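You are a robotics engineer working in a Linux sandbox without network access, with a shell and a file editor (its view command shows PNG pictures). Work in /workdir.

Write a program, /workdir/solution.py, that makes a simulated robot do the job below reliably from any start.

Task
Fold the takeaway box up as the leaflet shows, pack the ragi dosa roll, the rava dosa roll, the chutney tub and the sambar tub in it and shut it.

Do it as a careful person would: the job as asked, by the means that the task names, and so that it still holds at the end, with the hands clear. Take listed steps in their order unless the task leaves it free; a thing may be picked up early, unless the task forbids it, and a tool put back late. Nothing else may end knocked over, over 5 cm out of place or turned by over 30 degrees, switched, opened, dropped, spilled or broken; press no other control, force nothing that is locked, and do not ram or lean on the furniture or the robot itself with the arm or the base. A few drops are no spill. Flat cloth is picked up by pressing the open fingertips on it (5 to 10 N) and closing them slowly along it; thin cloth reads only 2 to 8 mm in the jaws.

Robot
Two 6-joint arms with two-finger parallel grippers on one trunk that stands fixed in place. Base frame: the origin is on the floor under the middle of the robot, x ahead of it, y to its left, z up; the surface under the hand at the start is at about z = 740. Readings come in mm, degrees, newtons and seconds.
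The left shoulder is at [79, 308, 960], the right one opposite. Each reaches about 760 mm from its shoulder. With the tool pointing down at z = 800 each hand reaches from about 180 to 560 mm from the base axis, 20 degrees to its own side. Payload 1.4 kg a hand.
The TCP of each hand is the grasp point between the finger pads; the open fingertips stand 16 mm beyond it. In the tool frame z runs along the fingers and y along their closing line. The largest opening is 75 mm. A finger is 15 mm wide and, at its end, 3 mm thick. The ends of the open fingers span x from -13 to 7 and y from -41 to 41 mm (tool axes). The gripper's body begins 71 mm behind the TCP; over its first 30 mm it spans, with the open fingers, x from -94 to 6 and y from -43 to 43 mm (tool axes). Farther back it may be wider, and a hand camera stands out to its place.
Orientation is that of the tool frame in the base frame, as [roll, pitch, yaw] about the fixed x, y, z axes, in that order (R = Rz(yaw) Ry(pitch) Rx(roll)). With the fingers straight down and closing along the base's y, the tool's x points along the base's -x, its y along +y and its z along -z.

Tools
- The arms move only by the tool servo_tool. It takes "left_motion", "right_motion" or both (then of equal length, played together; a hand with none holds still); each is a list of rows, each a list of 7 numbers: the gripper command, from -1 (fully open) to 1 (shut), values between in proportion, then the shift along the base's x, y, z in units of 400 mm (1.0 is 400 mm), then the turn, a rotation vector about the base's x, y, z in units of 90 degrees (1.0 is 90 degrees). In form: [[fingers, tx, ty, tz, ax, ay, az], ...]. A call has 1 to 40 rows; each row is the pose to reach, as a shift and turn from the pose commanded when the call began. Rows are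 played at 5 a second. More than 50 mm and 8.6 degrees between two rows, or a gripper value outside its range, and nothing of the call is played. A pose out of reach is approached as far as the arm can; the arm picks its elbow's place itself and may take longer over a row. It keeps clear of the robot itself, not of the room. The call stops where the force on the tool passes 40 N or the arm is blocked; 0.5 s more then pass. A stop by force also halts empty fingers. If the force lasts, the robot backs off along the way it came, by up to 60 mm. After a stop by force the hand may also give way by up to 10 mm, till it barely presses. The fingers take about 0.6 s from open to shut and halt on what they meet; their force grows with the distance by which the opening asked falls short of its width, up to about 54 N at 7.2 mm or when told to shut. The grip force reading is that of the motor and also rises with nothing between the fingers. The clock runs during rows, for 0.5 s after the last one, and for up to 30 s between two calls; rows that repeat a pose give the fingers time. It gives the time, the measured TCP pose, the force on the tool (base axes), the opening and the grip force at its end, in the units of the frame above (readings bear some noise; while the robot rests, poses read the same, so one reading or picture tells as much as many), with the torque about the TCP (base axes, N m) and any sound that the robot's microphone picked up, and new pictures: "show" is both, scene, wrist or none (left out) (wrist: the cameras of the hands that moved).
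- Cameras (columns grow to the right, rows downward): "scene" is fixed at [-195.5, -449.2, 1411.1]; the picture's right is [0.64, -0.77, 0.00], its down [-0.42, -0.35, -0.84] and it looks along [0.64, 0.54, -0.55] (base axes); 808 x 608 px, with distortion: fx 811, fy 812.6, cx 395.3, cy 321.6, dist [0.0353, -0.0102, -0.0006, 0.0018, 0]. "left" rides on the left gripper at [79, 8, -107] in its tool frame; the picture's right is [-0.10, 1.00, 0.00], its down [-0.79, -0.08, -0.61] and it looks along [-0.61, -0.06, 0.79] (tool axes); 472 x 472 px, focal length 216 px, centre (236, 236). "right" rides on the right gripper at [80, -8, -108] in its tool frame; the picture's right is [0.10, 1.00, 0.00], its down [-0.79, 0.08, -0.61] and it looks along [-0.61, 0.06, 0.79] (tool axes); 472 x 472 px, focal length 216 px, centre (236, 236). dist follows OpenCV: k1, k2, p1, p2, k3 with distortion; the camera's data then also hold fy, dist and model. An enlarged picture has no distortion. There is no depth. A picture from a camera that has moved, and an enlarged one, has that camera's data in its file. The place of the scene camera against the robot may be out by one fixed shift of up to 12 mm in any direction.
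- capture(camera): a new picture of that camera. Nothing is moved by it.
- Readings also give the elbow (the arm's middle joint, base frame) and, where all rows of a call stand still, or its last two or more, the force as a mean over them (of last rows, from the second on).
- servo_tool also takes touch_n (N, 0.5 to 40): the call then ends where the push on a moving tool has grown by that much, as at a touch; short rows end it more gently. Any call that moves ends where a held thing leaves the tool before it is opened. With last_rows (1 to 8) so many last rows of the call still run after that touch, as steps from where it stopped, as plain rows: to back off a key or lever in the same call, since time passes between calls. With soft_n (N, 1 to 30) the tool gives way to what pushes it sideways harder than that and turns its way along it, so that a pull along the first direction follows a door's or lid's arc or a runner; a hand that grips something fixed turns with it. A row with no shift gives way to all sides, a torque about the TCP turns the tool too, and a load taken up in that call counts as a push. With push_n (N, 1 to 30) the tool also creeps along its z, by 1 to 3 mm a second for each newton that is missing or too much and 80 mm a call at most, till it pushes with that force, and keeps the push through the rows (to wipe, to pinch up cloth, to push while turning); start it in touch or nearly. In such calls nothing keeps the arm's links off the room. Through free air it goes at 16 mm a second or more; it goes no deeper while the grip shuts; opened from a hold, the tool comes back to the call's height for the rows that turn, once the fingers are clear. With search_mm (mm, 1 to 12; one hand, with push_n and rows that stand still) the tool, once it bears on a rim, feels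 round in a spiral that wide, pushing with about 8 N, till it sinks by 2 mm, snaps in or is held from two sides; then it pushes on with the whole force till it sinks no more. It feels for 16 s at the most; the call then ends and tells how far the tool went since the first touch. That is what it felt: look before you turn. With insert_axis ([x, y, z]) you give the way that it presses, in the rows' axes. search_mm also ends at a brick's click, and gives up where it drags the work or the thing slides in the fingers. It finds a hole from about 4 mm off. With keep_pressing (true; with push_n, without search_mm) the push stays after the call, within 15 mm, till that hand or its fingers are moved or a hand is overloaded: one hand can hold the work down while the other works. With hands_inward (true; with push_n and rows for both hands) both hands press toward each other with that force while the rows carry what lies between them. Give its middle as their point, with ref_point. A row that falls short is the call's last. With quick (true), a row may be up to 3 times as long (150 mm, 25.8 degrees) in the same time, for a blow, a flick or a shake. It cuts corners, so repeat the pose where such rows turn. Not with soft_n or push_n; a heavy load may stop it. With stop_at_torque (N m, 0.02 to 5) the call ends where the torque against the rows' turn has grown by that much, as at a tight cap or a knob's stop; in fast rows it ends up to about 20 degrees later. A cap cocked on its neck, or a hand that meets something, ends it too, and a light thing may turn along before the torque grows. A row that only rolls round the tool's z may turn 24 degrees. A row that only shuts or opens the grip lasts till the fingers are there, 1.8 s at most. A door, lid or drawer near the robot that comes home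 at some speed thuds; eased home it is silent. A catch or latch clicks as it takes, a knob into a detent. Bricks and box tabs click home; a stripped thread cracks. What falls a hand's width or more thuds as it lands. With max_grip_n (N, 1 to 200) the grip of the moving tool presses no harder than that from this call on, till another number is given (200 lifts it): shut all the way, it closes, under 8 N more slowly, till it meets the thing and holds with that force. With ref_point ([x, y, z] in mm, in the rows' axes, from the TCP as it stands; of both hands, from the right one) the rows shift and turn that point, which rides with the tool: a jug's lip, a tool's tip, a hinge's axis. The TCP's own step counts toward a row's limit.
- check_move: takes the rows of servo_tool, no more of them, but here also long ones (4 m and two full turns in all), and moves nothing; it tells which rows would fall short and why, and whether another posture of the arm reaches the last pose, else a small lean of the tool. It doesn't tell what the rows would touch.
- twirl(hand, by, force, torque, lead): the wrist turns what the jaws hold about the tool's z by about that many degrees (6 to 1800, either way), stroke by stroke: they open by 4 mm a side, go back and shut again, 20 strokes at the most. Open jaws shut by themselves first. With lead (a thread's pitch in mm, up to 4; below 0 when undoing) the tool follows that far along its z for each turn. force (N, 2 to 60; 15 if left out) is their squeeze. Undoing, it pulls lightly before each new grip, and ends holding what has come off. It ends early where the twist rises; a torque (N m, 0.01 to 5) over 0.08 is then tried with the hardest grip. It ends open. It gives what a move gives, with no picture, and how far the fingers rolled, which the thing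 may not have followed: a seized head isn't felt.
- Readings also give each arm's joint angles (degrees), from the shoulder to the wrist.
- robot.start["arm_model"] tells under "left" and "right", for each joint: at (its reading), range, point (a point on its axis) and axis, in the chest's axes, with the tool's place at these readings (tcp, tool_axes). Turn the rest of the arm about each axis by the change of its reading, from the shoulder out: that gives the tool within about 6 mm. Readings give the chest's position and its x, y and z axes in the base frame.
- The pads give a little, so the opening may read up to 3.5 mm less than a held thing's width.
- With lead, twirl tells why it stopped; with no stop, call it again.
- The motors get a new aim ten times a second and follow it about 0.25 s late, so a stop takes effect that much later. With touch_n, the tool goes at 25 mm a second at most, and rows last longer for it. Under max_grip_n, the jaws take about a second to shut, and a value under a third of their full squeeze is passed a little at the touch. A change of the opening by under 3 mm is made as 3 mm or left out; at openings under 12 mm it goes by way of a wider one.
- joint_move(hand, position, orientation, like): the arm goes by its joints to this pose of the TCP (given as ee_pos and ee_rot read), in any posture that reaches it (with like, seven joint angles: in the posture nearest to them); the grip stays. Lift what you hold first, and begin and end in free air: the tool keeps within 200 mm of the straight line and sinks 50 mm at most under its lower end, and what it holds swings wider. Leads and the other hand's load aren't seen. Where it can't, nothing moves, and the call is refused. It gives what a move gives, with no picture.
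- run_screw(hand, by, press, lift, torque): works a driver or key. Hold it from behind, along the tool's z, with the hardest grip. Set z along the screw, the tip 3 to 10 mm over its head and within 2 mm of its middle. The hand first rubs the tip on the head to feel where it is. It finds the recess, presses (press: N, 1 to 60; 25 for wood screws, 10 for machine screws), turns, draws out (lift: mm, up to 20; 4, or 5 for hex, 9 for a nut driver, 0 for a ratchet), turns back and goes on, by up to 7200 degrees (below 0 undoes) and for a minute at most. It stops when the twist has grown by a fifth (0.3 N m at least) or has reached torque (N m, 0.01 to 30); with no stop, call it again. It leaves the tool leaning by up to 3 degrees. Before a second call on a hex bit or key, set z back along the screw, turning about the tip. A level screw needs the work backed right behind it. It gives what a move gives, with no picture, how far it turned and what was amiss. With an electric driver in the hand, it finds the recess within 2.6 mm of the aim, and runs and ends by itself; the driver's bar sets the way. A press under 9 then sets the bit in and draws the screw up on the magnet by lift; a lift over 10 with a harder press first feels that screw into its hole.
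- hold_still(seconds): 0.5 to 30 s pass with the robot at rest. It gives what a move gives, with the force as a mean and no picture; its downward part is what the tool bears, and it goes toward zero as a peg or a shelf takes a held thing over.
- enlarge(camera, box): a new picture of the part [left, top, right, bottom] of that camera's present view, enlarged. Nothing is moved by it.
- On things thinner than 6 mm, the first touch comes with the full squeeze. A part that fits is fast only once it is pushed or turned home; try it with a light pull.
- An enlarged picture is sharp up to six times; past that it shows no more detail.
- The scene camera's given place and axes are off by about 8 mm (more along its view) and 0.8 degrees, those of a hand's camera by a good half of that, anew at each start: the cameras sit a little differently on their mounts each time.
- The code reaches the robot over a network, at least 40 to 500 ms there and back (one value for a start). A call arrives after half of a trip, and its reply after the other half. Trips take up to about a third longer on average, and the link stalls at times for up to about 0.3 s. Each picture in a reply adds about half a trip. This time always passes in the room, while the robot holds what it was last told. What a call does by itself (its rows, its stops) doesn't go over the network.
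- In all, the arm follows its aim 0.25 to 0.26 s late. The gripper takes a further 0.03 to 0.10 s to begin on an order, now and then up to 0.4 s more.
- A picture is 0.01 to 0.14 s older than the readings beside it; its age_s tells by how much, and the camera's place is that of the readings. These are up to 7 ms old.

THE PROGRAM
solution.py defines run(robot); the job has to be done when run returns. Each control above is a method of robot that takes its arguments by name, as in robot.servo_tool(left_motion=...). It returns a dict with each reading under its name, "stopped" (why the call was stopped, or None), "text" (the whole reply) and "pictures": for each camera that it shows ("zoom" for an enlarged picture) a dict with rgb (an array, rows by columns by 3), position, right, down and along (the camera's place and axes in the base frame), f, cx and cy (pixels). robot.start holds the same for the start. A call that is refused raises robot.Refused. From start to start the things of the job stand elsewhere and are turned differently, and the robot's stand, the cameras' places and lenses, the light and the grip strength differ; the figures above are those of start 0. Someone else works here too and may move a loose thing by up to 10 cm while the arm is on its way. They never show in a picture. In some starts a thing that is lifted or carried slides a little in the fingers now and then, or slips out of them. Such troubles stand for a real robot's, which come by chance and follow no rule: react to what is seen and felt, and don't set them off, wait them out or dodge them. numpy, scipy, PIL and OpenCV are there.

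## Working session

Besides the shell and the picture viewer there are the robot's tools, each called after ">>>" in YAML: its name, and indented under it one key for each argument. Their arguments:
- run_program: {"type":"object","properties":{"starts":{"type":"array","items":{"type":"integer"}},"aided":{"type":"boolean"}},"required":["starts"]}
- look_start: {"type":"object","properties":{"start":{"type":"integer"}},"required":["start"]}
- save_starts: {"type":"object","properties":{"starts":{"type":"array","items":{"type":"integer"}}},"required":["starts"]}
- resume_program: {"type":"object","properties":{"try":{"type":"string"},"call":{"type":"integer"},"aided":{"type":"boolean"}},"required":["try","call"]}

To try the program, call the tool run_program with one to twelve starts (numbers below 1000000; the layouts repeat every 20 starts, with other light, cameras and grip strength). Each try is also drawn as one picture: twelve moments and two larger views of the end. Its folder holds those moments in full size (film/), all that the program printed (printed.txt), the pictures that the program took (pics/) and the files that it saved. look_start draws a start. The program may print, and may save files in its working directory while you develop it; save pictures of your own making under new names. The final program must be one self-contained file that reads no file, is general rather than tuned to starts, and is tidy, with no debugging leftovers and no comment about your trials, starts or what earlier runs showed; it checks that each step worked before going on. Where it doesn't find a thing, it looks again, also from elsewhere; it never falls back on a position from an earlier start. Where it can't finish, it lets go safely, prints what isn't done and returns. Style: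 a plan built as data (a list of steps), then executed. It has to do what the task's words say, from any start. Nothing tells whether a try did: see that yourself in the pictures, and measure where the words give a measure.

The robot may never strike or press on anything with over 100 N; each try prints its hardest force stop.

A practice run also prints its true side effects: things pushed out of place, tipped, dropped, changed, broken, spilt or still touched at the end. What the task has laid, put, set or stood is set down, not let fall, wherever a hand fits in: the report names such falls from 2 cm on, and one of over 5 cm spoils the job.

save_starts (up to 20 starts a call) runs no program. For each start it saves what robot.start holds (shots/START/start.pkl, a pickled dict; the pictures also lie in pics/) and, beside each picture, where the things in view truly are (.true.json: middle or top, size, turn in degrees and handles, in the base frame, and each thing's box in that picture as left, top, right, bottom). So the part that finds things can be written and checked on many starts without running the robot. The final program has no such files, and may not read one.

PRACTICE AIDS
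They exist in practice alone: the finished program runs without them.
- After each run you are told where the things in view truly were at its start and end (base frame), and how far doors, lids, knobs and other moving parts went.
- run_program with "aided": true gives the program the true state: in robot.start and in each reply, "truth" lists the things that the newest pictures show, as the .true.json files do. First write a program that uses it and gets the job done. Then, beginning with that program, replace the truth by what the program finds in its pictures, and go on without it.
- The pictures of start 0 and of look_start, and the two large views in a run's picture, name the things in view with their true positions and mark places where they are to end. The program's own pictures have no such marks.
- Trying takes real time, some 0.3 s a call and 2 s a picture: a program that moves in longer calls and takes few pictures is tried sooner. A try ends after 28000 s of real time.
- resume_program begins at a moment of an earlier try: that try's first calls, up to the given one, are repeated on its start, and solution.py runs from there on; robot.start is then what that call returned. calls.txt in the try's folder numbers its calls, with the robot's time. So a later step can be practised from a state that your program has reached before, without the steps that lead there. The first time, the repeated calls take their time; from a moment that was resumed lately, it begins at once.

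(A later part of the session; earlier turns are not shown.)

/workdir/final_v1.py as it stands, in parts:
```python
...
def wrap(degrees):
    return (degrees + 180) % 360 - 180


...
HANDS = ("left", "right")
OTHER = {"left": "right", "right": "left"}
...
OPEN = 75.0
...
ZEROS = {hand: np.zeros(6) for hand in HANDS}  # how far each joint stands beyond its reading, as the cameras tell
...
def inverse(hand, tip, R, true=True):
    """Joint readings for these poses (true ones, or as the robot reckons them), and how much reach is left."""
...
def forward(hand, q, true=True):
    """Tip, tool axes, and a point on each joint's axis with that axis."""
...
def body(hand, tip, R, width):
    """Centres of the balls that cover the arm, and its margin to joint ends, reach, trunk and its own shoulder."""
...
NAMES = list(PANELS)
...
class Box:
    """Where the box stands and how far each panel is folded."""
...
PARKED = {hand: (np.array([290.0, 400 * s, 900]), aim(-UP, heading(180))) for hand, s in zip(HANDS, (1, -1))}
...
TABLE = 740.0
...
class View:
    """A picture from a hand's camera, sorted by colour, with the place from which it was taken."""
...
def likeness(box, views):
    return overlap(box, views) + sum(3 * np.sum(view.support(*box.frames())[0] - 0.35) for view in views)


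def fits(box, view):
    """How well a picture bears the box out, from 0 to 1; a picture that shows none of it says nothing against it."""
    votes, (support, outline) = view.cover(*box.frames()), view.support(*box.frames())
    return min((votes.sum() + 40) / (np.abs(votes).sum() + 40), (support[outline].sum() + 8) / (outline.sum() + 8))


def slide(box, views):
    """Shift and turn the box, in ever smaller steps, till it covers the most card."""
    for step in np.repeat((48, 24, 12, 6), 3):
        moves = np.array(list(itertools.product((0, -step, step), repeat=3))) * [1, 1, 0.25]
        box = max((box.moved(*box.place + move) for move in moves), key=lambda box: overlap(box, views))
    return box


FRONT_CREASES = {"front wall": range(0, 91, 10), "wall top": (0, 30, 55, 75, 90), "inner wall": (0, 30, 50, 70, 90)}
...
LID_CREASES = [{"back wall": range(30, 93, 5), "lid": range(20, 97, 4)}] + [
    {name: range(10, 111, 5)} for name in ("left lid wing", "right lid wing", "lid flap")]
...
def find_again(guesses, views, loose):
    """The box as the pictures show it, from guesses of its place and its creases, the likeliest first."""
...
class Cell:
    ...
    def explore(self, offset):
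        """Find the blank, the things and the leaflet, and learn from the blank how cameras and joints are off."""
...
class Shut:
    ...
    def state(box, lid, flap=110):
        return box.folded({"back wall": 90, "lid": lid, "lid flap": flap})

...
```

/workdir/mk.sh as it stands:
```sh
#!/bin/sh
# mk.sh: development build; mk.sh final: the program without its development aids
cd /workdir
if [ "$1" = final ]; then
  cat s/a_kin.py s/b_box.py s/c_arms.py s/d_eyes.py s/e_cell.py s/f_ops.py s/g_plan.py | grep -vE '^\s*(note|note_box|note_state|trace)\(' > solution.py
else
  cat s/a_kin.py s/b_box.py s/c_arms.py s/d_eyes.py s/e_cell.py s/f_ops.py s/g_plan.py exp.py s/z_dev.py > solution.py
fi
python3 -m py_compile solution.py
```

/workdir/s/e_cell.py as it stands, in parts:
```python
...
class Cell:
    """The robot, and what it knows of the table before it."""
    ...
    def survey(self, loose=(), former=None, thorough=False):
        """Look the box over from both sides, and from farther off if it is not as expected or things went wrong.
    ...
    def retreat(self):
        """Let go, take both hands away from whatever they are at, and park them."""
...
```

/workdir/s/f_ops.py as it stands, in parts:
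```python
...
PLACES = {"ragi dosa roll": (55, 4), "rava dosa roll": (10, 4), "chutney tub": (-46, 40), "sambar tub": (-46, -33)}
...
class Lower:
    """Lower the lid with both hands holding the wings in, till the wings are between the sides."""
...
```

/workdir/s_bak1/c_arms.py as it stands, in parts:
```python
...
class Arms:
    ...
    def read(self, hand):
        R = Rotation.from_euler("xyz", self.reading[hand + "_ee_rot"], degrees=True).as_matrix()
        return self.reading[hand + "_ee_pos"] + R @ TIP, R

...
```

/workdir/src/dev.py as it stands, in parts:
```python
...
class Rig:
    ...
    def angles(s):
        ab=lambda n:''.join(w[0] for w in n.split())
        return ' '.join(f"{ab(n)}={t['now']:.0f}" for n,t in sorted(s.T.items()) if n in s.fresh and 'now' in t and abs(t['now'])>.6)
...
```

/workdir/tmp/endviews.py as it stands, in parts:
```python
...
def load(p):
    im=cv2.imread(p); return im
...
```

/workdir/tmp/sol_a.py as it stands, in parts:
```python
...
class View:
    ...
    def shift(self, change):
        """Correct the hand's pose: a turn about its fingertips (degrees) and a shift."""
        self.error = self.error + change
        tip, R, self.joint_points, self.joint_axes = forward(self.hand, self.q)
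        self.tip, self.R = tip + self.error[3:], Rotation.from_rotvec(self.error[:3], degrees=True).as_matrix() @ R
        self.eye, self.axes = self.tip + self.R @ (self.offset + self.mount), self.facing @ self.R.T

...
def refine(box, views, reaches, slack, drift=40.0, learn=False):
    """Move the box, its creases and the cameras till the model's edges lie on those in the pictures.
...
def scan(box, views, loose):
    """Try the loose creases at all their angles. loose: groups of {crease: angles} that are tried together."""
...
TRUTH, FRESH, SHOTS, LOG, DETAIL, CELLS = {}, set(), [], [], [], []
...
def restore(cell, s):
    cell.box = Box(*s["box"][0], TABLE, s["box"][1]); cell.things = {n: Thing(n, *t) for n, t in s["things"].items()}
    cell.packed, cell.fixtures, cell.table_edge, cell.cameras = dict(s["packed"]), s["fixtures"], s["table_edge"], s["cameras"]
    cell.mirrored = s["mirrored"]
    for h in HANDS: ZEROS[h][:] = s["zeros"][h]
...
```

```bash
cd /workdir; cat > tmp/off.py <<'E'
"""views of a final-build run, calibrated offline"""
import os,glob,json,sys,pickle
os.chdir('/workdir'); G={}; exec(open('/workdir/final_v1.py').read(),G); globals().update({k:v for k,v in G.items() if not k.startswith('__')})
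S0=pickle.load(open('runs/108_start179/shots.pkl','rb'))
MOUNT={}
for h in HANDS:
    pic,_,q,_=next(s['args'] for s in S0 if s['args'][1]==h); tip,R=forward(h,q,true=False)[:2]
    MOUNT[h]=((pic['position']-tip)@R, np.array([pic[k] for k in ('right','down','along')])@R)
def shot(p):
    j=json.load(open(p[:-4]+'.json')); h='left' if 'left' in p else 'right'
    pic={k:(np.array(v) if isinstance(v,list) else v) for k,v in j.items()}; pic['rgb']=cv2.imread(p)[...,::-1]
    off,facing=MOUNT[h]; R=np.array([pic[k] for k in ('right','down','along')]).T@facing
    q=inverse(h,pic['position']-R@off,R,true=False)[0]
    return pic,h,q,body(OTHER[h],*PARKED[OTHER[h]],OPEN)[0]
class Run:
    def __init__(s,run):
        P=sorted(glob.glob(f'runs/{run}/pics/*.png'),key=lambda p:int(os.path.basename(p).split('_')[0]))
        s.P={int(os.path.basename(p).split('_')[0]):p for p in P if not os.path.basename(p).startswith('000')}
        f=f'tmp/off_{run}.pkl'
        if not os.path.exists(f):
            shots=[shot(p) for p in list(s.P.values())[:12]]
            class C(Cell):
                def __init__(c): c.cameras={}; c.things={}; c.packed={}; c.last_had=np.zeros(3); c.n=8
                def sweep(c,o): return shots[:8]
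                def vantage(c,*a): return True
                def park(c,*a): pass
                def picture(c,h): c.n+=1; return shots[c.n-1]
            c=C(); c.explore(0)
            pickle.dump(dict(box=(c.box.place,c.box.angles),things={n:(*t.foot[:2],t.yaw,t.foot[2]) for n,t in c.things.items()},packed={},fixtures=c.fixtures,table_edge=c.table_edge,mirrored=abs(wrap(c.box.yaw))<90,cameras=c.cameras,zeros={h:z.copy() for h,z in ZEROS.items()}),open(f,'wb'))
        s.state=pickle.load(open(f,'rb'))
        for h in HANDS: ZEROS[h][:]=s.state['zeros'][h]
    def views(s,*ns):
        return [View(*(x:=shot(s.P[n])),*s.state['cameras'][x[1]]) for n in ns]
AB=lambda n:"".join(w[0] for w in n.split())
def show(tag,box,views): print(tag,box.place.round(),[round(float(fits(box,v)),2) for v in views],*[f"{AB(n)}={a:.0f}" for n,a in box.angles.items() if abs(a)>3],flush=True)
E
cat > tmp/o216.py <<'E'
exec(open('/workdir/tmp/off.py').read())
r=Run('110_start216'); print(r.state['box'][0], r.state['mirrored'])
tray={n:90 for n in NAMES if 'side' in n or 'ear' in n}
loose=[{n:range(60,111,3)} for n in NAMES if 'ear' in n]
for ns,front in (((253,256),0),((288,291),0),((323,326),0),((347,351,354,357),0),((455,458),90),((494,497),90),((533,536),90)):
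    V=r.views(*ns); best=None
    a={**tray,**dict.fromkeys(FRONT_CREASES,front)}
    if ns[0]>490: a.update({'back wall':8,'lid':68})
    gs=[Box(x,y,yaw,TABLE,a) for x in (380,420) for y in (-40,40,120) for yaw in (150,180,210)]
    gs=sorted((slide(g,V) for g in gs),key=lambda b:-likeness(b,V))[:2]
    b=find_again(gs,V,[{n:range(-60,111,5)} for n in NAMES if 'ear' in n and not(front and 'front' in n)]); show(ns,b,V)
E
cat > tmp/o219.py <<'E'
exec(open('/workdir/tmp/off.py').read())
r=Run('110_start219'); print(r.state['box'][0], r.state['mirrored'])
a={n:90 for n in NAMES if 'side' in n or 'ear' in n or n in FRONT_CREASES}; a.update({'back wall':43,'lid':33,'lid flap':66,'left lid wing':70,'right lid wing':70})
loose=[*LID_CREASES]+[{n:range(60,111,3)} for n in NAMES if 'back ear' in n]
for ns,pl in (((805,808),(350,0,260)),((827,830),(350,0,260)),((860,863),(290,20,275)),((884,887,891),(179,77,287))):
    V=r.views(*ns); b=find_again([Box(*pl,TABLE,a)],V,loose); show(ns,b,V)
    pickle.dump((b.place,b.angles),open(f'tmp/b219_{ns[0]}.pkl','wb'))
E
(timeout 500 python3 tmp/o216.py > tmp/o216.txt 2>&1 &) ; timeout 500 python3 tmp/o219.py; sleep 20; cat tmp/o216.txt; nproc
```

```text
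[336.88582771 145.77313396 174.57768358] False
(805, 808) [379.  -1. 260.] [0.85, 0.9] fw=90 wt=90 iw=90 bw=43 l=34 lf=71 rs=92 rlw=66 rfe=89 rbe=85 ls=91 llw=66 lfe=90 lbe=85
(827, 830) [377.   1. 260.] [0.82, 0.89] fw=91 wt=89 iw=89 bw=42 l=34 lf=72 rs=93 rlw=65 rfe=89 rbe=87 ls=92 llw=68 lfe=90 lbe=83
(860, 863) [263.  57. 273.] [0.79, 0.92] fw=89 wt=89 iw=89 bw=45 l=38 lf=68 rs=91 rlw=68 rfe=90 rbe=84 ls=92 llw=65 lfe=90 lbe=78
(884, 887, 891) [166.  77. 290.] [0.7, 0.85, 0.89] fw=90 wt=90 iw=90 bw=46 l=37 lf=67 rs=90 rlw=69 rfe=90 rbe=87 ls=90 llw=60 lfe=90 lbe=83
[396.47277509 138.73065216 169.41665783] False
(253, 256) [374. 141. 191.] [0.87, 0.89] rs=91 rfe=-35 rbe=92 ls=90 lfe=82 lbe=-43
(288, 291) [389. 142. 181.] [0.86, 0.89] rs=91 rfe=89 rbe=92 ls=89 lfe=83 lbe=-42
(323, 326) [393. 164. 160.] [0.85, 0.88] rs=90 rfe=90 rbe=91 ls=91 lfe=84 lbe=79
(347, 351, 354, 357) [393. 164. 160.] [0.65, 0.87, 0.67, 0.88] rs=90 rfe=90 rbe=91 ls=91 lfe=84 lbe=82
(455, 458) [391. 135. 180.] [0.83, 0.89] fw=87 wt=89 iw=90 rs=91 rfe=90 rbe=93 ls=91 lfe=90 lbe=82
(494, 497) [390. 147. 179.] [0.9, 0.81] fw=89 wt=88 iw=89 bw=8 l=68 rs=92 rfe=90 rbe=91 ls=90 lfe=90 lbe=81
(533, 536) [386. 157. 179.] [0.88, 0.84] fw=93 wt=89 iw=88 bw=8 l=69 rs=94 rfe=89 rbe=86 ls=88 lfe=89 lbe=80
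2
```

```bash
cd /workdir; cat > tmp/o219b.py <<'E'
exec(open('/workdir/tmp/off.py').read())
r=Run('110_start219')
pl,a=pickle.load(open('tmp/b219_827.pkl','rb'))
for n in (833,841,844,846,867,870):
    V=r.views(n); print(n,V[0].eye.round(1),V[0].tip.round(1),json.load(open(r.P[n][:-4]+'.json')).get('age_s'))
    up={'back wall':60,'lid':42} if n in (844,846,870) else {}
    gs=[Box(x,y,yaw,TABLE,{**a,**up}) for x in ((340,370,400) if n<860 else (240,270)) for y in (-40,0,40) for yaw in (255,270,285)]
    gs=sorted((slide(g,V) for g in gs),key=lambda b:-likeness(b,V))[:3]
    out=[]
    for g in gs:
        for v in V: v.shift(-v.error)
        b=refine(scan(g,V,[{'back wall':range(35,91,4),'lid':range(20,70,4)}]),V,(14,12,9,7,5,4,3),{'back wall':8,'lid':8,'left lid wing':8,'right lid wing':8},drift=30)
        out.append((likeness(b,V),b))
    b=max(out,key=lambda p:p[0])[1]; b=refine(b,V,(4,3,3),{}); show(n,b,V)
E
timeout 500 python3 tmp/o219b.py
cat > tmp/lows.py <<'E'
import glob,re
rows=[]
for d in sorted(glob.glob('runs/*/detail.txt')):
    if d[5:8]<'083': continue
    det=open(d).read().split('\n')
    for k,l in enumerate(det):
        if '] lower ' not in l: continue
        prev=next((x for x in det[k::-1] if '] survey' in x),'')
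        def g(line,n):
            m=re.search(r' '+n+r'=(-?\d+)(?:\((-?\d+)\))?',line)
            return int(m.group(2) or m.group(1)) if m else 0
        j=next((i for i in range(k,len(det)) if '] survey' in det[i]),None)
        if j is None: continue
        dn=[x for x in det[k:j] if '] down' in x]
        c=[re.search(r'\[(-?\d+)\.0, (-?\d+)\.0',x) for x in dn]; c=[(int(m.group(1)),int(m.group(2))) for m in c if m]
        rows.append((min(g(prev,'llw'),g(prev,'rlw')),d[5:-11],g(prev,'llw'),g(prev,'rlw'),'ears',g(prev,'lbe'),g(prev,'rbe'),'bw',g(prev,'bw'),g(prev,'l'),'slid',c and round(((c[0][0]-c[-1][0])**2+(c[0][1]-c[-1][1])**2)**.5),'sq',dn and (g(dn[0],'llw'),g(dn[0],'rlw')),'end',g(det[j],'bw'),g(det[j],'l'),len(dn)))
for r in sorted(rows)[:25]: print(*r)
print(len(rows)); print('--- most slid')
for r in sorted(rows,key=lambda r:-(r[11] or 0))[:12]: print(*r)
E
python3 tmp/lows.py
```

```text
833 [305.9  99.7 958. ] [288.1  19.1 834.1] 0.026
833 [373.  -3. 260.] [0.84] fw=91 wt=89 iw=89 bw=49 l=21 lf=72 rs=92 rlw=65 rfe=89 rbe=87 ls=92 llw=68 lfe=90 lbe=83
841 [ 473.8 -141.8 1025.4] [ 543.5 -105.6  896.6] 0.038
841 [381.   4. 268.] [0.87] fw=91 wt=89 iw=89 bw=43 l=32 lf=72 rs=92 rlw=68 rfe=89 rbe=87 ls=92 llw=65 lfe=90 lbe=83
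844 [ 440.9  120.8 1041.2] [518.2  99.4 915.7] 0.052
844 [415. -11. 268.] [0.74] fw=91 wt=89 iw=89 bw=64 l=41 lf=72 rs=93 rlw=65 rfe=89 rbe=87 ls=91 llw=65 lfe=90 lbe=83
846 [ 444.   120.1 1038.4] [524.5  98.1 915.1] 0.026
846 [379.  -2. 267.] [0.9] fw=91 wt=89 iw=89 bw=60 l=41 lf=72 rs=93 rlw=65 rfe=89 rbe=87 ls=91 llw=64 lfe=90 lbe=83
867 [ 369.4  235.9 1025.3] [434.6 167.5 910.1] 0.047
867 [255.  56. 272.] [0.81] fw=91 wt=89 iw=89 bw=44 l=38 lf=71 rs=93 rlw=64 rfe=89 rbe=87 ls=92 llw=67 lfe=90 lbe=83
870 [ 350.4  -85.5 1053.4] [371.1 -44.4 909.7] 0.035
870 [267.  61. 273.] [0.79] fw=90 wt=89 iw=89 bw=59 l=42 lf=72 rs=92 rlw=65 rfe=89 rbe=87 ls=91 llw=68 lfe=90 lbe=83
33 085_start100 92 33 ears 87 89 bw 44 44 slid 23 sq (91, 34) end 44 46 6
42 085_start100 91 42 ears 87 90 bw 41 42 slid 31 sq (91, 47) end 44 44 6
62 084_start71 77 62 ears 87 90 bw 37 38 slid 12 sq (110, 107) end 91 68 6
64 085_start100 85 64 ears 88 88 bw 39 32 slid 11 sq (137, 66) end 41 39 6
64 085_start100 86 64 ears 88 89 bw 43 33 slid 13 sq (136, 73) end 39 32 4
66 084_start62 78 66 ears 88 90 bw 37 34 slid 7 sq (124, 99) end 89 65 6
66 085_start110 70 66 ears 84 87 bw 43 40 slid 17 sq (106, 107) end 93 70 6
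67 084_start90 72 67 ears 86 86 bw 41 40 slid 9 sq (122, 108) end 86 71 6
67 085_start100 77 67 ears 89 90 bw 42 36 slid 61 sq (112, 74) end 43 33 5
67 085_start105 77 67 ears 88 91 bw 42 36 slid 4 sq (121, 106) end 93 66 6
67 106_start151 67 74 ears 88 91 bw 34 30 slid 3 sq (117, 115) end 92 65 6
68 084_start62 80 68 ears 88 91 bw 43 30 slid 1 sq (127, 88) end 91 63 6
68 084_start93 68 77 ears 85 90 bw 43 32 slid 9 sq (104, 117) end 93 64 6
68 085_start115 68 70 ears 85 89 bw 25 17 slid [] sq [] end 25 18 0
68 085_start115 68 71 ears 85 87 bw 24 18 slid [] sq [] end 25 17 0
68 085_start115 68 71 ears 85 89 bw 25 18 slid [] sq [] end 26 17 0
68 085_start115 68 71 ears 85 89 bw 26 17 slid [] sq [] end 26 15 0
68 085_start115 68 73 ears 85 87 bw 34 14 slid [] sq [] end 24 18 0
69 106_start141 69 75 ears 88 91 bw 39 38 slid 4 sq (113, 116) end 93 62 6
69 108_start161 73 69 ears 82 90 bw 40 38 slid 8 sq (118, 106) end 87 66 6
69 108_start177 71 69 ears 87 84 bw 39 40 slid 8 sq (122, 105) end 87 66 6
70 083_start70 78 70 ears 87 90 bw 39 32 slid 5 sq (107, 107) end 87 66 6
70 084_start96 70 77 ears 87 90 bw 42 32 slid 9 sq (101, 123) end 91 64 6
70 086_start100 70 80 ears 87 89 bw 44 35 slid 6 sq (116, 122) end 93 64 6
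70 086_start104 71 70 ears 85 89 bw 40 39 slid 7 sq (115, 118) end 86 66 6
74
--- most slid
67 085_start100 77 67 ears 89 90 bw 42 36 slid 61 sq (112, 74) end 43 33 5
42 085_start100 91 42 ears 87 90 bw 41 42 slid 31 sq (91, 47) end 44 44 6
33 085_start100 92 33 ears 87 89 bw 44 44 slid 23 sq (91, 34) end 44 46 6
66 085_start110 70 66 ears 84 87 bw 43 40 slid 17 sq (106, 107) end 93 70 6
75 083_start72 75 75 ears 83 87 bw 31 46 slid 16 sq (110, 107) end 41 46 6
76 083_start63 76 79 ears 92 86 bw 40 42 slid 14 sq (118, 106) end 87 65 6
75 083_start65 75 75 ears 85 90 bw 45 40 slid 13 sq (118, 107) end 93 64 6
64 085_start100 86 64 ears 88 89 bw 43 33 slid 13 sq (136, 73) end 39 32 4
62 084_start71 77 62 ears 87 90 bw 37 38 slid 12 sq (110, 107) end 91 68 6
77 106_start150 77 77 ears 85 86 bw 42 39 slid 12 sq (118, 116) end 90 66 6
64 085_start100 85 64 ears 88 88 bw 39 32 slid 11 sq (137, 66) end 41 39 6
72 085_start106 72 76 ears 88 88 bw 38 40 slid 11 sq (106, 109) end 93 67 6
```

```bash
cd /workdir; cat > tmp/ears3.py <<'E'
import glob,re
rows=[]
for d in sorted(glob.glob('runs/*/detail.txt')):
    if d[5:8]<'084': continue
    det=open(d).read().split('\n')
    for k,l in enumerate(det):
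        m=re.search(r'\] ((left|right) back ear) (left|right) (\{.*?\}) (\{.*?\}) (\S+)',l)
        if not m: continue
        n=m.group(2)[0]+'be'
        def g(line,n):
            m=re.search(r' '+n+r'=(-?\d+)(?:\((-?\d+)\))?',line)
            return (int(m.group(1)),int(m.group(2) or m.group(1))) if m else None
        top=next((x for x in det[k:k+3] if ' top' in x),'')
        sv=next((x for x in det[k:] if '] survey' in x),'')
        pl=re.search(r'survey (\[.*?\])',sv)
        rows.append((n,eval(m.group(5))[n],d[5:-11],m.group(3),'from',eval(m.group(4))[n],'top',g(top,n) and g(top,n)[0],g(top,n[0]+'s') and g(top,n[0]+'s')[0],'rest',g(sv,n),pl and pl.group(1),m.group(6)))
for r in sorted(rows,key=lambda r:(r[10] or (0,0))[1])[:48]: print(*r)
print(len(rows))
import collections,numpy as np
D=collections.defaultdict(list)
for r in rows:
    if r[10] and r[5]<30: D[r[1]].append(r[10][1])
for k in sorted(D): print(k,len(D[k]),np.mean(D[k]).round(1),min(D[k]))
E
python3 tmp/ears3.py
```

```text
rbe 46 106_start141 right from -26 top 46 90 rest (10, 10) [355. -36. 188.] 28
rbe 47 108_start161 right from -41 top 46 91 rest (10, 10) [414.  -3. 190.] 24
rbe 49 085_start101 right from -39 top 48 90 rest (12, 12) [411.   1. 190.] 18
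rbe 55 084_start89 right from -41 top 54 90 rest (14, 14) [392. 142. 200.] 18
rbe 57 085_start107 right from -39 top 56 91 rest (18, 18) [329. 204. 200.] 29
rbe 63 084_start96 right from -41 top 63 91 rest (22, 22) [380. 140. 189.] 25
rbe 62 084_start82 right from -26 top 61 91 rest (24, 24) [388.  -4. 181.] 26
rbe 64 086_start127 right from -40 top 63 89 rest (24, 24) [328. 202. 199.] 16
rbe 62 108_start162 right from -26 top 61 90 rest (24, 24) [391.  -4. 180.] 28
rbe 62 084_start62 right from -26 top 62 90 rest (25, 25) [392.  -2. 179.] 28
rbe 62 086_start122 right from -26 top 62 90 rest (26, 26) [393. -22. 178.] 26
rbe 62 108_start179 right from -26 top 62 90 rest (26, 26) [399.  59. 180.] 30
rbe 64 084_start79 right from -40 top 63 90 rest (27, 27) [400.  60. 180.] 22
rbe 63 108_start175 right from -25 top 63 90 rest (27, 27) [386.  40. 182.] 27
rbe 65 084_start72 right from -39 top 65 92 rest (28, 28) [391.  46. 180.] 18
rbe 65 106_start159 right from -39 top 64 90 rest (28, 28) [384.  60. 180.] 17
rbe 68 084_start90 right from -28 top 68 90 rest (30, 30) [394.  81. 180.] 29
rbe 70 085_start115 right from -26 top 69 91 rest (30, 30) [391.  41. 180.] 18
lbe 69 085_start117 left from -27 top 68 90 rest (30, 30) [392. -85.  -0.] 27
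lbe 69 086_start137 left from -27 top 69 90 rest (30, 30) [393. -81.   0.] 26
rbe 69 106_start154 right from -27 top 68 90 rest (30, 30) [395.  79. 179.] 28
lbe 69 108_start177 left from -27 top 69 89 rest (30, 30) [392. -82.   1.] 26
lbe 71 084_start88 left from -41 top 70 91 rest (31, 31) [393. -38.   0.] 15
rbe 69 084_start93 right from -27 top 68 90 rest (31, 31) [388.  38. 180.] 28
rbe 71 085_start104 right from -41 top 70 91 rest (31, 31) [388.  45. 180.] 14
rbe 68 085_start105 right from -28 top 68 90 rest (31, 31) [392.  37. 179.] 21
rbe 69 085_start114 right from -27 top 69 90 rest (31, 31) [392.  81. 180.] 27
rbe 70 086_start115 right from -26 top 70 90 rest (31, 31) [391.  41. 180.] 17
lbe 70 106_start148 left from -26 top 69 91 rest (31, 31) [392. -40.   0.] 15
rbe 69 106_start155 right from -27 top 69 91 rest (31, 31) [388.  41. 179.] 24
rbe 71 084_start71 right from -25 top 70 91 rest (32, 32) [393.  42. 180.] 16
rbe 71 086_start104 right from -41 top 70 91 rest (32, 32) [387.  43. 180.] 15
rbe 71 086_start112 right from -41 top 70 92 rest (32, 32) [394.  38. 180.] 15
rbe 70 086_start133 right from -26 top 70 90 rest (32, 32) [385.  41. 180.] 26
rbe 70 086_start139 right from -26 top 69 90 rest (32, 32) [385.  59. 180.] 16
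rbe 70 106_start151 right from -26 top 69 90 rest (32, 32) [390.  43. 180.] 18
rbe 67 106_start156 right from -37 top 67 90 rest (32, 32) [379. 138. 190.] 14
rbe 68 108_start173 right from -28 top 68 91 rest (32, 32) [391.  41. 180.] 28
rbe 69 108_start174 right from -27 top 69 90 rest (32, 32) [394.  79. 180.] 27
rbe 69 086_start118 right from -27 top 69 90 rest (33, 33) [393. 103. 180.] 29
lbe 71 108_start168 left from -25 top 70 91 rest (33, 33) [389. -37.   3.] 21
rbe 71 108_start171 right from -25 top 70 91 rest (33, 33) [393.  41. 180.] 16
rbe 72 106_start145 right from -40 top 72 90 rest (35, 35) [390.  44. 180.] 16
rbe 72 085_start118 right from -40 top 72 90 rest (36, 36) [392. 103. 181.] 21
rbe 78 085_start110 right from -26 top 77 90 rest (39, 39) [413.  42. 170.] 20
rbe 77 108_start163 right from -27 top 76 90 rest (39, 39) [390. 145. 179.] 23
rbe 78 106_start143 right from -26 top 78 91 rest (40, 40) [391. 144. 180.] 18
rbe 78 106_start150 right from -26 top 78 90 rest (40, 40) [410.  43. 170.] 22
208
46 1 10.0 10
47 1 10.0 10
49 1 12.0 12
55 1 14.0 14
57 1 18.0 18
62 5 25.0 24
63 2 24.5 22
64 2 25.5 24
65 2 28.0 28
67 1 32.0 32
68 3 31.0 30
69 9 30.9 30
70 6 31.3 30
71 7 32.0 31
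72 2 35.5 35
77 1 39.0 39
78 4 40.0 39
80 1 41.0 41
84 1 44.0 44
85 2 44.5 44
87 2 45.5 45
90 1 49.0 49
93 2 49.5 49
94 2 50.0 50
126 1 71.0 71
133 1 74.0 74
134 2 74.5 74
135 1 75.0 75
136 1 75.0 75
141 1 77.0 77
142 5 78.2 77
143 4 78.8 78
144 1 78.0 78
148 1 82.0 82
149 1 83.0 83
150 1 81.0 81
151 7 83.4 82
152 2 84.5 84
155 1 87.0 87
156 2 88.0 88
163 41 88.2 79
```

```bash
cd /workdir; cat > exp.py <<'E'


def run(robot):
    cell = Cell(robot)
    s = pickle.load(open("/workdir/tmp/off_110_start219.pkl", "rb"))
    s["box"] = ((385.0, 0.0, 268.0), pickle.load(open("/workdir/tmp/b219_827.pkl", "rb"))[1])
    s["things"] = {"platter": s["things"]["platter"]}
    s["packed"] = {n: (*p, 0) for n, p in PLACES.items()}
    restore(cell, s)
    cell.arms.command = {h: inverse(h, *PARKED[h])[0] for h in HANDS}
    try:
        work = Lower(cell, cell.box, "lid")
        work.run()
        cell.park()
        cell.survey(work.loose)
    except Trouble as trouble:
        print("stopped", trouble)
        cell.retreat()
    print("\n".join(DETAIL))
E
./mk.sh
```

```text
(no output)
```

>>> resume_program:
  try: "110_start219"
  call: 776
  aided: true

```text
start 219: the program ran to its end; ended at 1474 s after 37 calls; force stops 2, the hardest at 40 N; side effects: dosa box roll is still touched; picture: runs/111_start219/film.png
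truly, at the start (base frame, mm): takeaway box middle [349.0, 138.0, 741.0], turned 173.0 degrees; ragi dosa roll middle [309.0, -444.0, 756.0], turned 100.0 degrees; takeaway box inside top [349.0, 136.0, 743.0], turned 173.0 degrees; rava dosa roll middle [301.0, -384.0, 756.0], turned 97.0 degrees; chutney tub middle [538.0, 378.0, 754.0], turned 66.0 degrees; sambar tub middle [231.0, 498.0, 754.0], turned -67.0 degrees; steel dosa platter middle [305.0, -414.0, 744.0], turned 98.0 degrees; takeaway box lid flap middle [303.0, -214.0, 741.0], turned to 0.0 degrees (shut 90.0, open 0.0); takeaway box right front ear middle [248.0, 275.0, 741.0], turned to -0.0 degrees (shut 90.0, open 0.0); takeaway box inner wall middle [372.0, 319.0, 741.0], turned to -0.0 degrees (shut 90.0, open 0.0); takeaway box wall top middle [369.0, 290.0, 741.0], turned to -0.0 degrees (shut 90.0, open 0.0); takeaway box front wall middle [365.0, 260.0, 741.0], turned to -0.0 degrees (shut 90.0, open 0.0); takeaway box lid middle [318.0, -101.0, 741.0], turned to 0.0 degrees (shut 90.0, open 0.0); takeaway box left lid wing middle [424.0, -119.0, 741.0], turned to 0.0 degrees (shut 90.0, open 0.0); takeaway box right side middle [232.0, 153.0, 741.0], turned to 0.0 degrees (shut 90.0, open 0.0); takeaway box right lid wing middle [210.0, -91.0, 741.0], turned to 0.0 degrees (shut 90.0, open 0.0)
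truly, at the end (base frame, mm): takeaway box middle [285.0, 27.0, 741.0], turned -115.0 degrees; ragi dosa roll middle [265.0, -26.0, 755.0], turned 66.0 degrees; takeaway box inside top [286.0, 26.0, 743.0], turned -115.0 degrees; rava dosa roll middle [286.0, 14.0, 755.0], turned 65.0 degrees; chutney tub middle [343.0, 48.0, 757.0], turned 13.0 degrees; sambar tub middle [276.0, 76.0, 757.0], turned 159.0 degrees; steel dosa platter middle [305.0, -414.0, 744.0], turned 98.0 degrees; takeaway box right lid wing middle [358.0, -115.0, 877.0], turned to 61.9 degrees (shut 90.0, open 0.0); takeaway box left side middle [323.0, 110.0, 768.0], turned to 89.1 degrees (shut 90.0, open 0.0); takeaway box left lid wing middle [440.0, 61.0, 877.0], turned to 61.5 degrees (shut 90.0, open 0.0); takeaway box wall top middle [200.0, 66.0, 795.0], turned to 83.1 degrees (shut 90.0, open 0.0); takeaway box right back ear middle [343.0, -70.0, 769.0], turned to 89.1 degrees (shut 90.0, open 0.0); takeaway box front wall middle [197.0, 68.0, 768.0], turned to 89.5 degrees (shut 90.0, open 0.0); takeaway box inner wall middle [203.0, 65.0, 769.0], turned to 96.0 degrees (shut 90.0, open 0.0); takeaway box right side middle [246.0, -57.0, 768.0], turned to 88.8 degrees (shut 90.0, open 0.0); takeaway box left back ear middle [397.0, 43.0, 768.0], turned to 86.1 degrees (shut 90.0, open 0.0)
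truly, parts that move: takeaway box lid flap turns from 90 (shut) to 0 (open) degrees: 0 at the start, -14.8 to 121.8 on the way, 63 at the end; takeaway box right front ear turns from 90 (shut) to 0 (open) degrees: -0 at the start, -72.7 to 163 on the way, 89.9 at the end; takeaway box inner wall turns from 90 (shut) to 0 (open) degrees: -0 at the start, -0 to 109.7 on the way, 96 at the end; takeaway box wall top turns from 90 (shut) to 0 (open) degrees: -0 at the start, -0.1 to 98.2 on the way, 83.1 at the end; takeaway box front wall turns from 90 (shut) to 0 (open) degrees: -0 at the start, -0 to 90.5 on the way, 89.5 at the end; takeaway box lid turns from 90 (shut) to 0 (open) degrees: 0 at the start, -1.6 to 77.3 on the way, 35.7 at the end; takeaway box left lid wing turns from 90 (shut) to 0 (open) degrees: 0 at the start, 0 to 126 on the way, 61.5 at the end; takeaway box right side turns from 90 (shut) to 0 (open) degrees: 0 at the start, 0 to 160.7 on the way, 88.8 at the end
49, 0.66, 0.57], [-0.76, -0.0, -0.65], [-0.43, -0.75, 0.5]])
[2 t=1401] confirm [381.   3. 268.] [-1.9  9.2  2.4] [0.74] [-0.1 -0.   0.   0.4 -0.3 -0.3] fw=91 wt=89 iw=89 bw=42 l=32 lf=72(67) rs=93 rlw=65(69) rfe=89 rbe=87 ls=92 llw=68(63) lfe=90 lbe=83(86)
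[2 t=1401] confirm [382.   3. 268.] [-1.   8.8  2.3] [0.69] [-0.2 -0.1  0.   0.3 -0.3 -0.5] fw=91 wt=89 iw=89 bw=43 l=33 lf=72(67) rs=93 rlw=65(69) rfe=89 rbe=87 ls=92 llw=68(63) lfe=90 lbe=83(86)
[5 t=1407] confirm [391.  -3. 269.] [7.9 2.4 2.6] [0.23] [ 0.   0.1 -0.2 -0.9  0.5 -0.5] fw=91 wt=89 iw=89 bw=62 l=41 lf=72(67) rs=93 rlw=65(69) rfe=89 rbe=87 ls=92 llw=68(63) lfe=90 lbe=83(87)
[5 t=1407] confirm [386.   1. 269.] [3.3 6.2 2.7] [0.43] [ 0.   0.1 -0.1 -0.5  0.2  0. ] fw=91 wt=89 iw=89 bw=57 l=41 lf=72(67) rs=93 rlw=65(69) rfe=89 rbe=87 ls=92 llw=68(63) lfe=90 lbe=83(87)
[7 t=1408] confirm [379.   0. 268.] [-4.3  5.4  1.9] [0.88] [ 0.3 -0.1  0.   0.2  0.3 -0.3] fw=91 wt=89 iw=89 bw=61 l=40(43) lf=72(67) rs=93 rlw=65(69) rfe=89 rbe=87 ls=92 llw=67(63) lfe=90 lbe=83(87)
[11 t=1413] down bw=69 lbe=88 llw=63 ls=89 l=48 lf=67 rbe=89 rlw=69 rs=90 [382.0, 9.0, 741.0] [378.7   0.4 267.9] [-16.5   1.4] [-14.9   1.8]
[12 t=1414] down bw=73 lbe=88 llw=63 ls=89 l=52 lf=67 rbe=89 rlw=68 rs=90 wt=83 [367.0, 19.0, 741.0] [378.7   0.4 267.9] [-17.9   2.4] [-15.7   1.2]
[13 t=1416] down bw=74 lbe=88 llw=63 ls=89 l=52 lf=67 rbe=89 rlw=63 rs=89 wt=83 [339.0, 23.0, 741.0] [375.2   0.5 267.9] [-20.2   4.5] [-15.6   2.5]
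[14 t=1417] down bw=74 lbe=88 llw=62 ls=89 l=52 lf=67 rbe=89 rfe=90 rlw=63 rs=89 [309.0, 25.0, 741.0] [371.7   0.6 267.9] [-20.7   5. ] [-15.4   2.9]
[15 t=1419] down bw=74 lbe=88 llw=62 ls=89 l=52 lf=67 rbe=89 rfe=90 rlw=62 rs=89 [287.0, 28.0, 741.0] [368.2   0.8 267.9] [-22.3   5.5] [-15.5   2.5]
[16 t=1420] down bw=74 lbe=88 llw=62 ls=89 l=52 lf=67 rbe=89 rfe=90 rlw=62 rs=89 [271.0, 31.0, 741.0] [364.7   0.9 267.9] [-23.    7.1] [-15.7   3. ]
[25 t=1438] survey [360.   1. 257.] [ 76.2 -26.1  12.5] [0.16, 0.25] fw=90 wt=89(83) iw=89(96) bw=83 l=23 lf=125 rs=93(89) rlw=81(62) rfe=89 rbe=87 ls=91 llw=82(62) lfe=90 lbe=83
[31 t=1454] survey [344.   2. 246.] [ 58.9 -24.9   1.3] [0.6, 0.33, 0.45, 0.34] fw=90 wt=88(83) iw=88(96) bw=84 l=17 lf=131 rs=90 rlw=64 rfe=89 rbe=87 ls=92(89) llw=67(62) lfe=90 lbe=83
[37 t=1474] survey [336.   5. 247.] [ 51.4 -21.9   1.6] [0.71, 0.45, 0.58, 0.52, 0.62, 0.58] fw=89 wt=88(83) iw=88(96) bw=119 l=-33 lf=128 rs=90 rlw=74(62) rfe=89 rbe=87 ls=92 llw=65(62) lfe=90 lbe=83
```

```bash
cd /workdir; cat > tmp/w3.py <<'E'
import glob,re,collections,numpy as np
def g(line,n):
    m=re.search(r' '+n+r'=(-?\d+)(?:\((-?\d+)\))?',line)
    return (int(m.group(1)),int(m.group(2) or m.group(1))) if m else None
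for kind,suffix in (('lid wing','lw'),('back ear','be')):
    rows=[]
    for d in sorted(glob.glob('runs/*/detail.txt')):
        if not '084'<=d[5:8]<'111': continue
        det=open(d).read().split('\n')
        for k,l in enumerate(det):
            m=re.search(r'\] ((left|right) '+kind+r') (left|right) (\{.*?\}) (\{.*?\}) (\S+)',l)
            if not m: continue
            n=m.group(2)[0]+suffix
            top=next((x for x in det[k:k+3] if ' top' in x),'')
            sv=next((x for x in det[k:] if '] survey' in x),'')
            pl=re.search(r'survey (\[.*?\])',sv)
            if g(sv,n): rows.append((n,eval(m.group(5))[n],d[5:-11],m.group(3),'from',eval(m.group(4))[n],'top',g(top,n) and g(top,n)[0],'rest',g(sv,n),pl and pl.group(1),m.group(6),re.search(r'top (\S+)',top) and re.search(r'top (\S+)',top).group(1)))
    print(kind,len(rows))
    D=collections.defaultdict(list)
    for r in rows: D[r[1]].append(r)
    for k in sorted(D):
        if k>125: print(' planned',k,len(D[k]),'top',sorted(r[7] or 0 for r in D[k])[:8],'rest',np.mean([r[9][1] for r in D[k]]).round(1),sorted(r[9][1] for r in D[k])[:12])
    if suffix=='lw':
        print('est',np.percentile([r[9][0] for r in rows],[2,5,10,20,30,50,80]),'err',np.percentile([r[9][0]-r[9][1] for r in rows],[1,5,10,50,90,95,99]))
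    else:
        for r in rows:
            if r[1]>145 and r[9][1]<86: print(*r)
s=[]
for d in sorted(glob.glob('runs/*/detail.txt')):
    if not '085'<=d[5:8]<'111': continue
    det=open(d).read().split('\n')
    for k,l in enumerate(det):
        if '] down' in l and '] down' not in det[k-1]:
            m=re.findall(r'\[\s*(-?[\d.]+)\s+(-?[\d.]+)\s*\]',l)
            s.append((min(float(a) for a,b in m[-2:]),d[5:-11],m[-2:],g(l,'llw'),g(l,'rlw')))
for r in sorted(s)[:14]: print(*r)
print(len(s))
E
python3 tmp/w3.py
```

```text
lid wing 169
 planned 126 1 top [126] rest 70.0 [70]
 planned 127 2 top [126, 126] rest 69.5 [69, 70]
 planned 128 3 top [126, 127, 128] rest 69.3 [69, 69, 70]
 planned 129 6 top [127, 128, 129, 129, 130, 130] rest 72.3 [72, 72, 72, 72, 73, 73]
 planned 130 2 top [129, 129] rest 73.5 [73, 74]
 planned 131 1 top [128] rest 71.0 [71]
 planned 132 5 top [126, 129, 131, 131, 132] rest 71.8 [70, 71, 72, 73, 73]
 planned 133 1 top [132] rest 73.0 [73]
 planned 134 5 top [129, 133, 133, 134, 134] rest 74.4 [72, 73, 75, 76, 76]
 planned 135 5 top [135, 135, 135, 135, 136] rest 75.8 [74, 75, 76, 77, 77]
 planned 136 8 top [130, 132, 134, 135, 135, 135, 136, 136] rest 74.8 [73, 74, 74, 75, 75, 75, 76, 76]
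 planned 137 7 top [134, 136, 137, 137, 137, 137, 138] rest 76.3 [74, 76, 76, 76, 76, 78, 78]
 planned 138 6 top [136, 136, 137, 137, 138, 138] rest 76.3 [75, 76, 76, 76, 77, 78]
 planned 139 5 top [135, 137, 138, 138, 139] rest 76.6 [75, 76, 77, 77, 78]
 planned 140 14 top [135, 136, 137, 138, 139, 139, 139, 139] rest 75.8 [60, 75, 75, 76, 76, 77, 77, 77, 77, 78, 78, 78]
 planned 141 5 top [137, 139, 139, 140, 140] rest 77.4 [76, 76, 78, 78, 79]
 planned 142 10 top [140, 140, 140, 141, 141, 142, 142, 142] rest 78.4 [77, 77, 77, 78, 78, 79, 79, 79, 80, 80]
 planned 143 7 top [139, 140, 140, 141, 141, 142, 143] rest 77.7 [76, 76, 77, 78, 78, 79, 80]
 planned 144 3 top [137, 140, 144] rest 77.7 [74, 79, 80]
 planned 145 3 top [142, 144, 146] rest 80.0 [80, 80, 80]
 planned 150 11 top [139, 139, 142, 142, 142, 142, 142, 145] rest 79.6 [77, 78, 79, 79, 79, 79, 80, 80, 81, 82, 82]
est [39.  41.  43.  48.6 56.  74.  78. ] err [-9.6  -3.6   0.    0.    0.    0.    4.96]
back ear 208
 planned 126 1 top [125] rest 71.0 [71]
 planned 133 1 top [132] rest 74.0 [74]
 planned 134 2 top [133, 133] rest 74.5 [74, 75]
 planned 135 1 top [134] rest 75.0 [75]
 planned 136 1 top [134] rest 75.0 [75]
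 planned 137 1 top [137] rest 77.0 [77]
 planned 139 1 top [138] rest 81.0 [81]
 planned 140 2 top [138, 140] rest 80.5 [80, 81]
 planned 141 1 top [141] rest 77.0 [77]
 planned 142 5 top [141, 141, 141, 141, 142] rest 78.2 [77, 78, 78, 78, 80]
 planned 143 6 top [142, 142, 142, 142, 142, 143] rest 80.2 [78, 79, 79, 79, 82, 84]
 planned 144 3 top [142, 144, 144] rest 81.7 [78, 82, 85]
 planned 147 2 top [145, 147] rest 84.0 [83, 85]
 planned 148 1 top [147] rest 82.0 [82]
 planned 149 2 top [148, 149] rest 83.5 [83, 84]
 planned 150 1 top [148] rest 81.0 [81]
 planned 151 7 top [150, 150, 150, 150, 150, 151, 151] rest 83.4 [82, 83, 83, 84, 84, 84, 84]
 planned 152 2 top [151, 152] rest 84.5 [84, 85]
 planned 153 2 top [152, 152] rest 87.5 [87, 88]
 planned 154 2 top [148, 152] rest 86.0 [85, 87]
 planned 155 1 top [155] rest 87.0 [87]
 planned 156 3 top [155, 155, 156] rest 88.0 [88, 88, 88]
 planned 163 97 top [141, 142, 148, 148, 151, 153, 154, 154] rest 89.5 [79, 83, 84, 85, 85, 85, 86, 86, 86, 87, 87, 87]
lbe 163 084_start72 right from -31 top 141 rest (79, 79) [386.  62. 175.] 24 4
lbe 163 084_start72 right from 79 top 142 rest (83, 83) [391.  61. 172.] 20 3
lbe 163 084_start79 right from -43 top 153 rest (85, 85) [353.  63. 170.] 17 2
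lbe 151 084_start87 right from -41 top 150 rest (84, 84) [374.  42. 160.] 20 2
lbe 147 084_start89 right from 75 top 147 rest (85, 85) [394. 125. 151.] 14 2
lbe 152 085_start101 right from -40 top 152 rest (84, 84) [391.  -4. 161.] 29 2
lbe 151 085_start107 right from -41 top 150 rest (83, 83) [371.  46. 160.] 22 2
lbe 163 085_start110 right from -42 top 148 rest (85, 85) [385.  43. 173.] 26 3
lbe 151 085_start114 right from -41 top 150 rest (84, 84) [373.  61. 171.] 23 2
rbe 151 085_start117 left from -41 top 150 rest (82, 82) [ 370. -104.   11.] 25 2
rbe 154 085_start117 left from 82 top 148 rest (85, 85) [ 372. -109.   12.] 19 2
lbe 147 086_start100 right from 91 top 145 rest (83, 83) [369. 121. 160.] 21 2
lbe 163 086_start112 right from -41 top 151 rest (85, 85) [358.  59. 174.] 19 3
lbe 148 086_start127 right from -44 top 147 rest (82, 82) [370.  45. 159.] 24 2
lbe 149 086_start129 right from 85 top 148 rest (84, 84) [385. 122. 150.] 21 2
rbe 150 086_start137 left from -42 top 148 rest (81, 81) [ 375. -100.   12.] 27 2
rbe 152 106_start148 left from -40 top 151 rest (85, 85) [358. -58.  10.] 27 2
lbe 151 106_start154 right from -41 top 150 rest (84, 84) [392. 121. 170.] 20 2
lbe 163 106_start159 right from -40 top 154 rest (84, 84) [356.  64. 169.] 16 2
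lbe 151 108_start161 right from -41 top 151 rest (84, 84) [391.  -2. 160.] 28 2
lbe 151 108_start174 right from -41 top 151 rest (83, 83) [390. 120. 170.] 20 2
rbe 149 108_start177 left from -43 top 149 rest (83, 83) [ 377. -103.   11.] 27 2
-16.9 085_start100 [('-15.2', '-2.1'), ('-16.9', '-3.4')] (91, 91) (47, 47)
-15.2 085_start100 [('-14.6', '0.8'), ('-15.2', '1.3')] (91, 91) (34, 34)
-14.6 106_start150 [('-14.6', '-2.5'), ('-5.3', '-2.7')] (118, 118) (116, 116)
-11.7 106_start154 [('-11.7', '-0.9'), ('-7.4', '1.9')] (119, 119) (116, 116)
-11.1 108_start173 [('-8.2', '-0.1'), ('-11.1', '-1.9')] (116, 116) (118, 118)
-10.5 108_start166 [('-8.8', '-1.1'), ('-10.5', '-1.4')] (119, 119) (111, 111)
-10.2 108_start162 [('-10.2', '-0.2'), ('-7.4', '-0.2')] (119, 119) (114, 114)
-10.1 108_start163 [('-10.1', '-0.7'), ('-4.7', '-0.3')] (122, 122) (104, 104)
-9.2 085_start101 [('-9.2', '1.1'), ('-4.3', '0.5')] (117, 117) (106, 106)
-9.1 086_start118 [('-6.8', '0.8'), ('-9.1', '0.4')] (111, 111) (112, 112)
-9.1 108_start168 [('-7.4', '-0.3'), ('-9.1', '0.6')] (117, 117) (118, 118)
-9.0 085_start105 [('-9.', '0.5'), ('-5.2', '-0.8')] (121, 121) (106, 106)
-9.0 106_start156 [('-9.', '-1.6'), ('-6.3', '-0.4')] (118, 118) (119, 119)
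-9.0 106_start159 [('-9.', '0.8'), ('-3.4', '0.4')] (120, 120) (102, 102)
44
```

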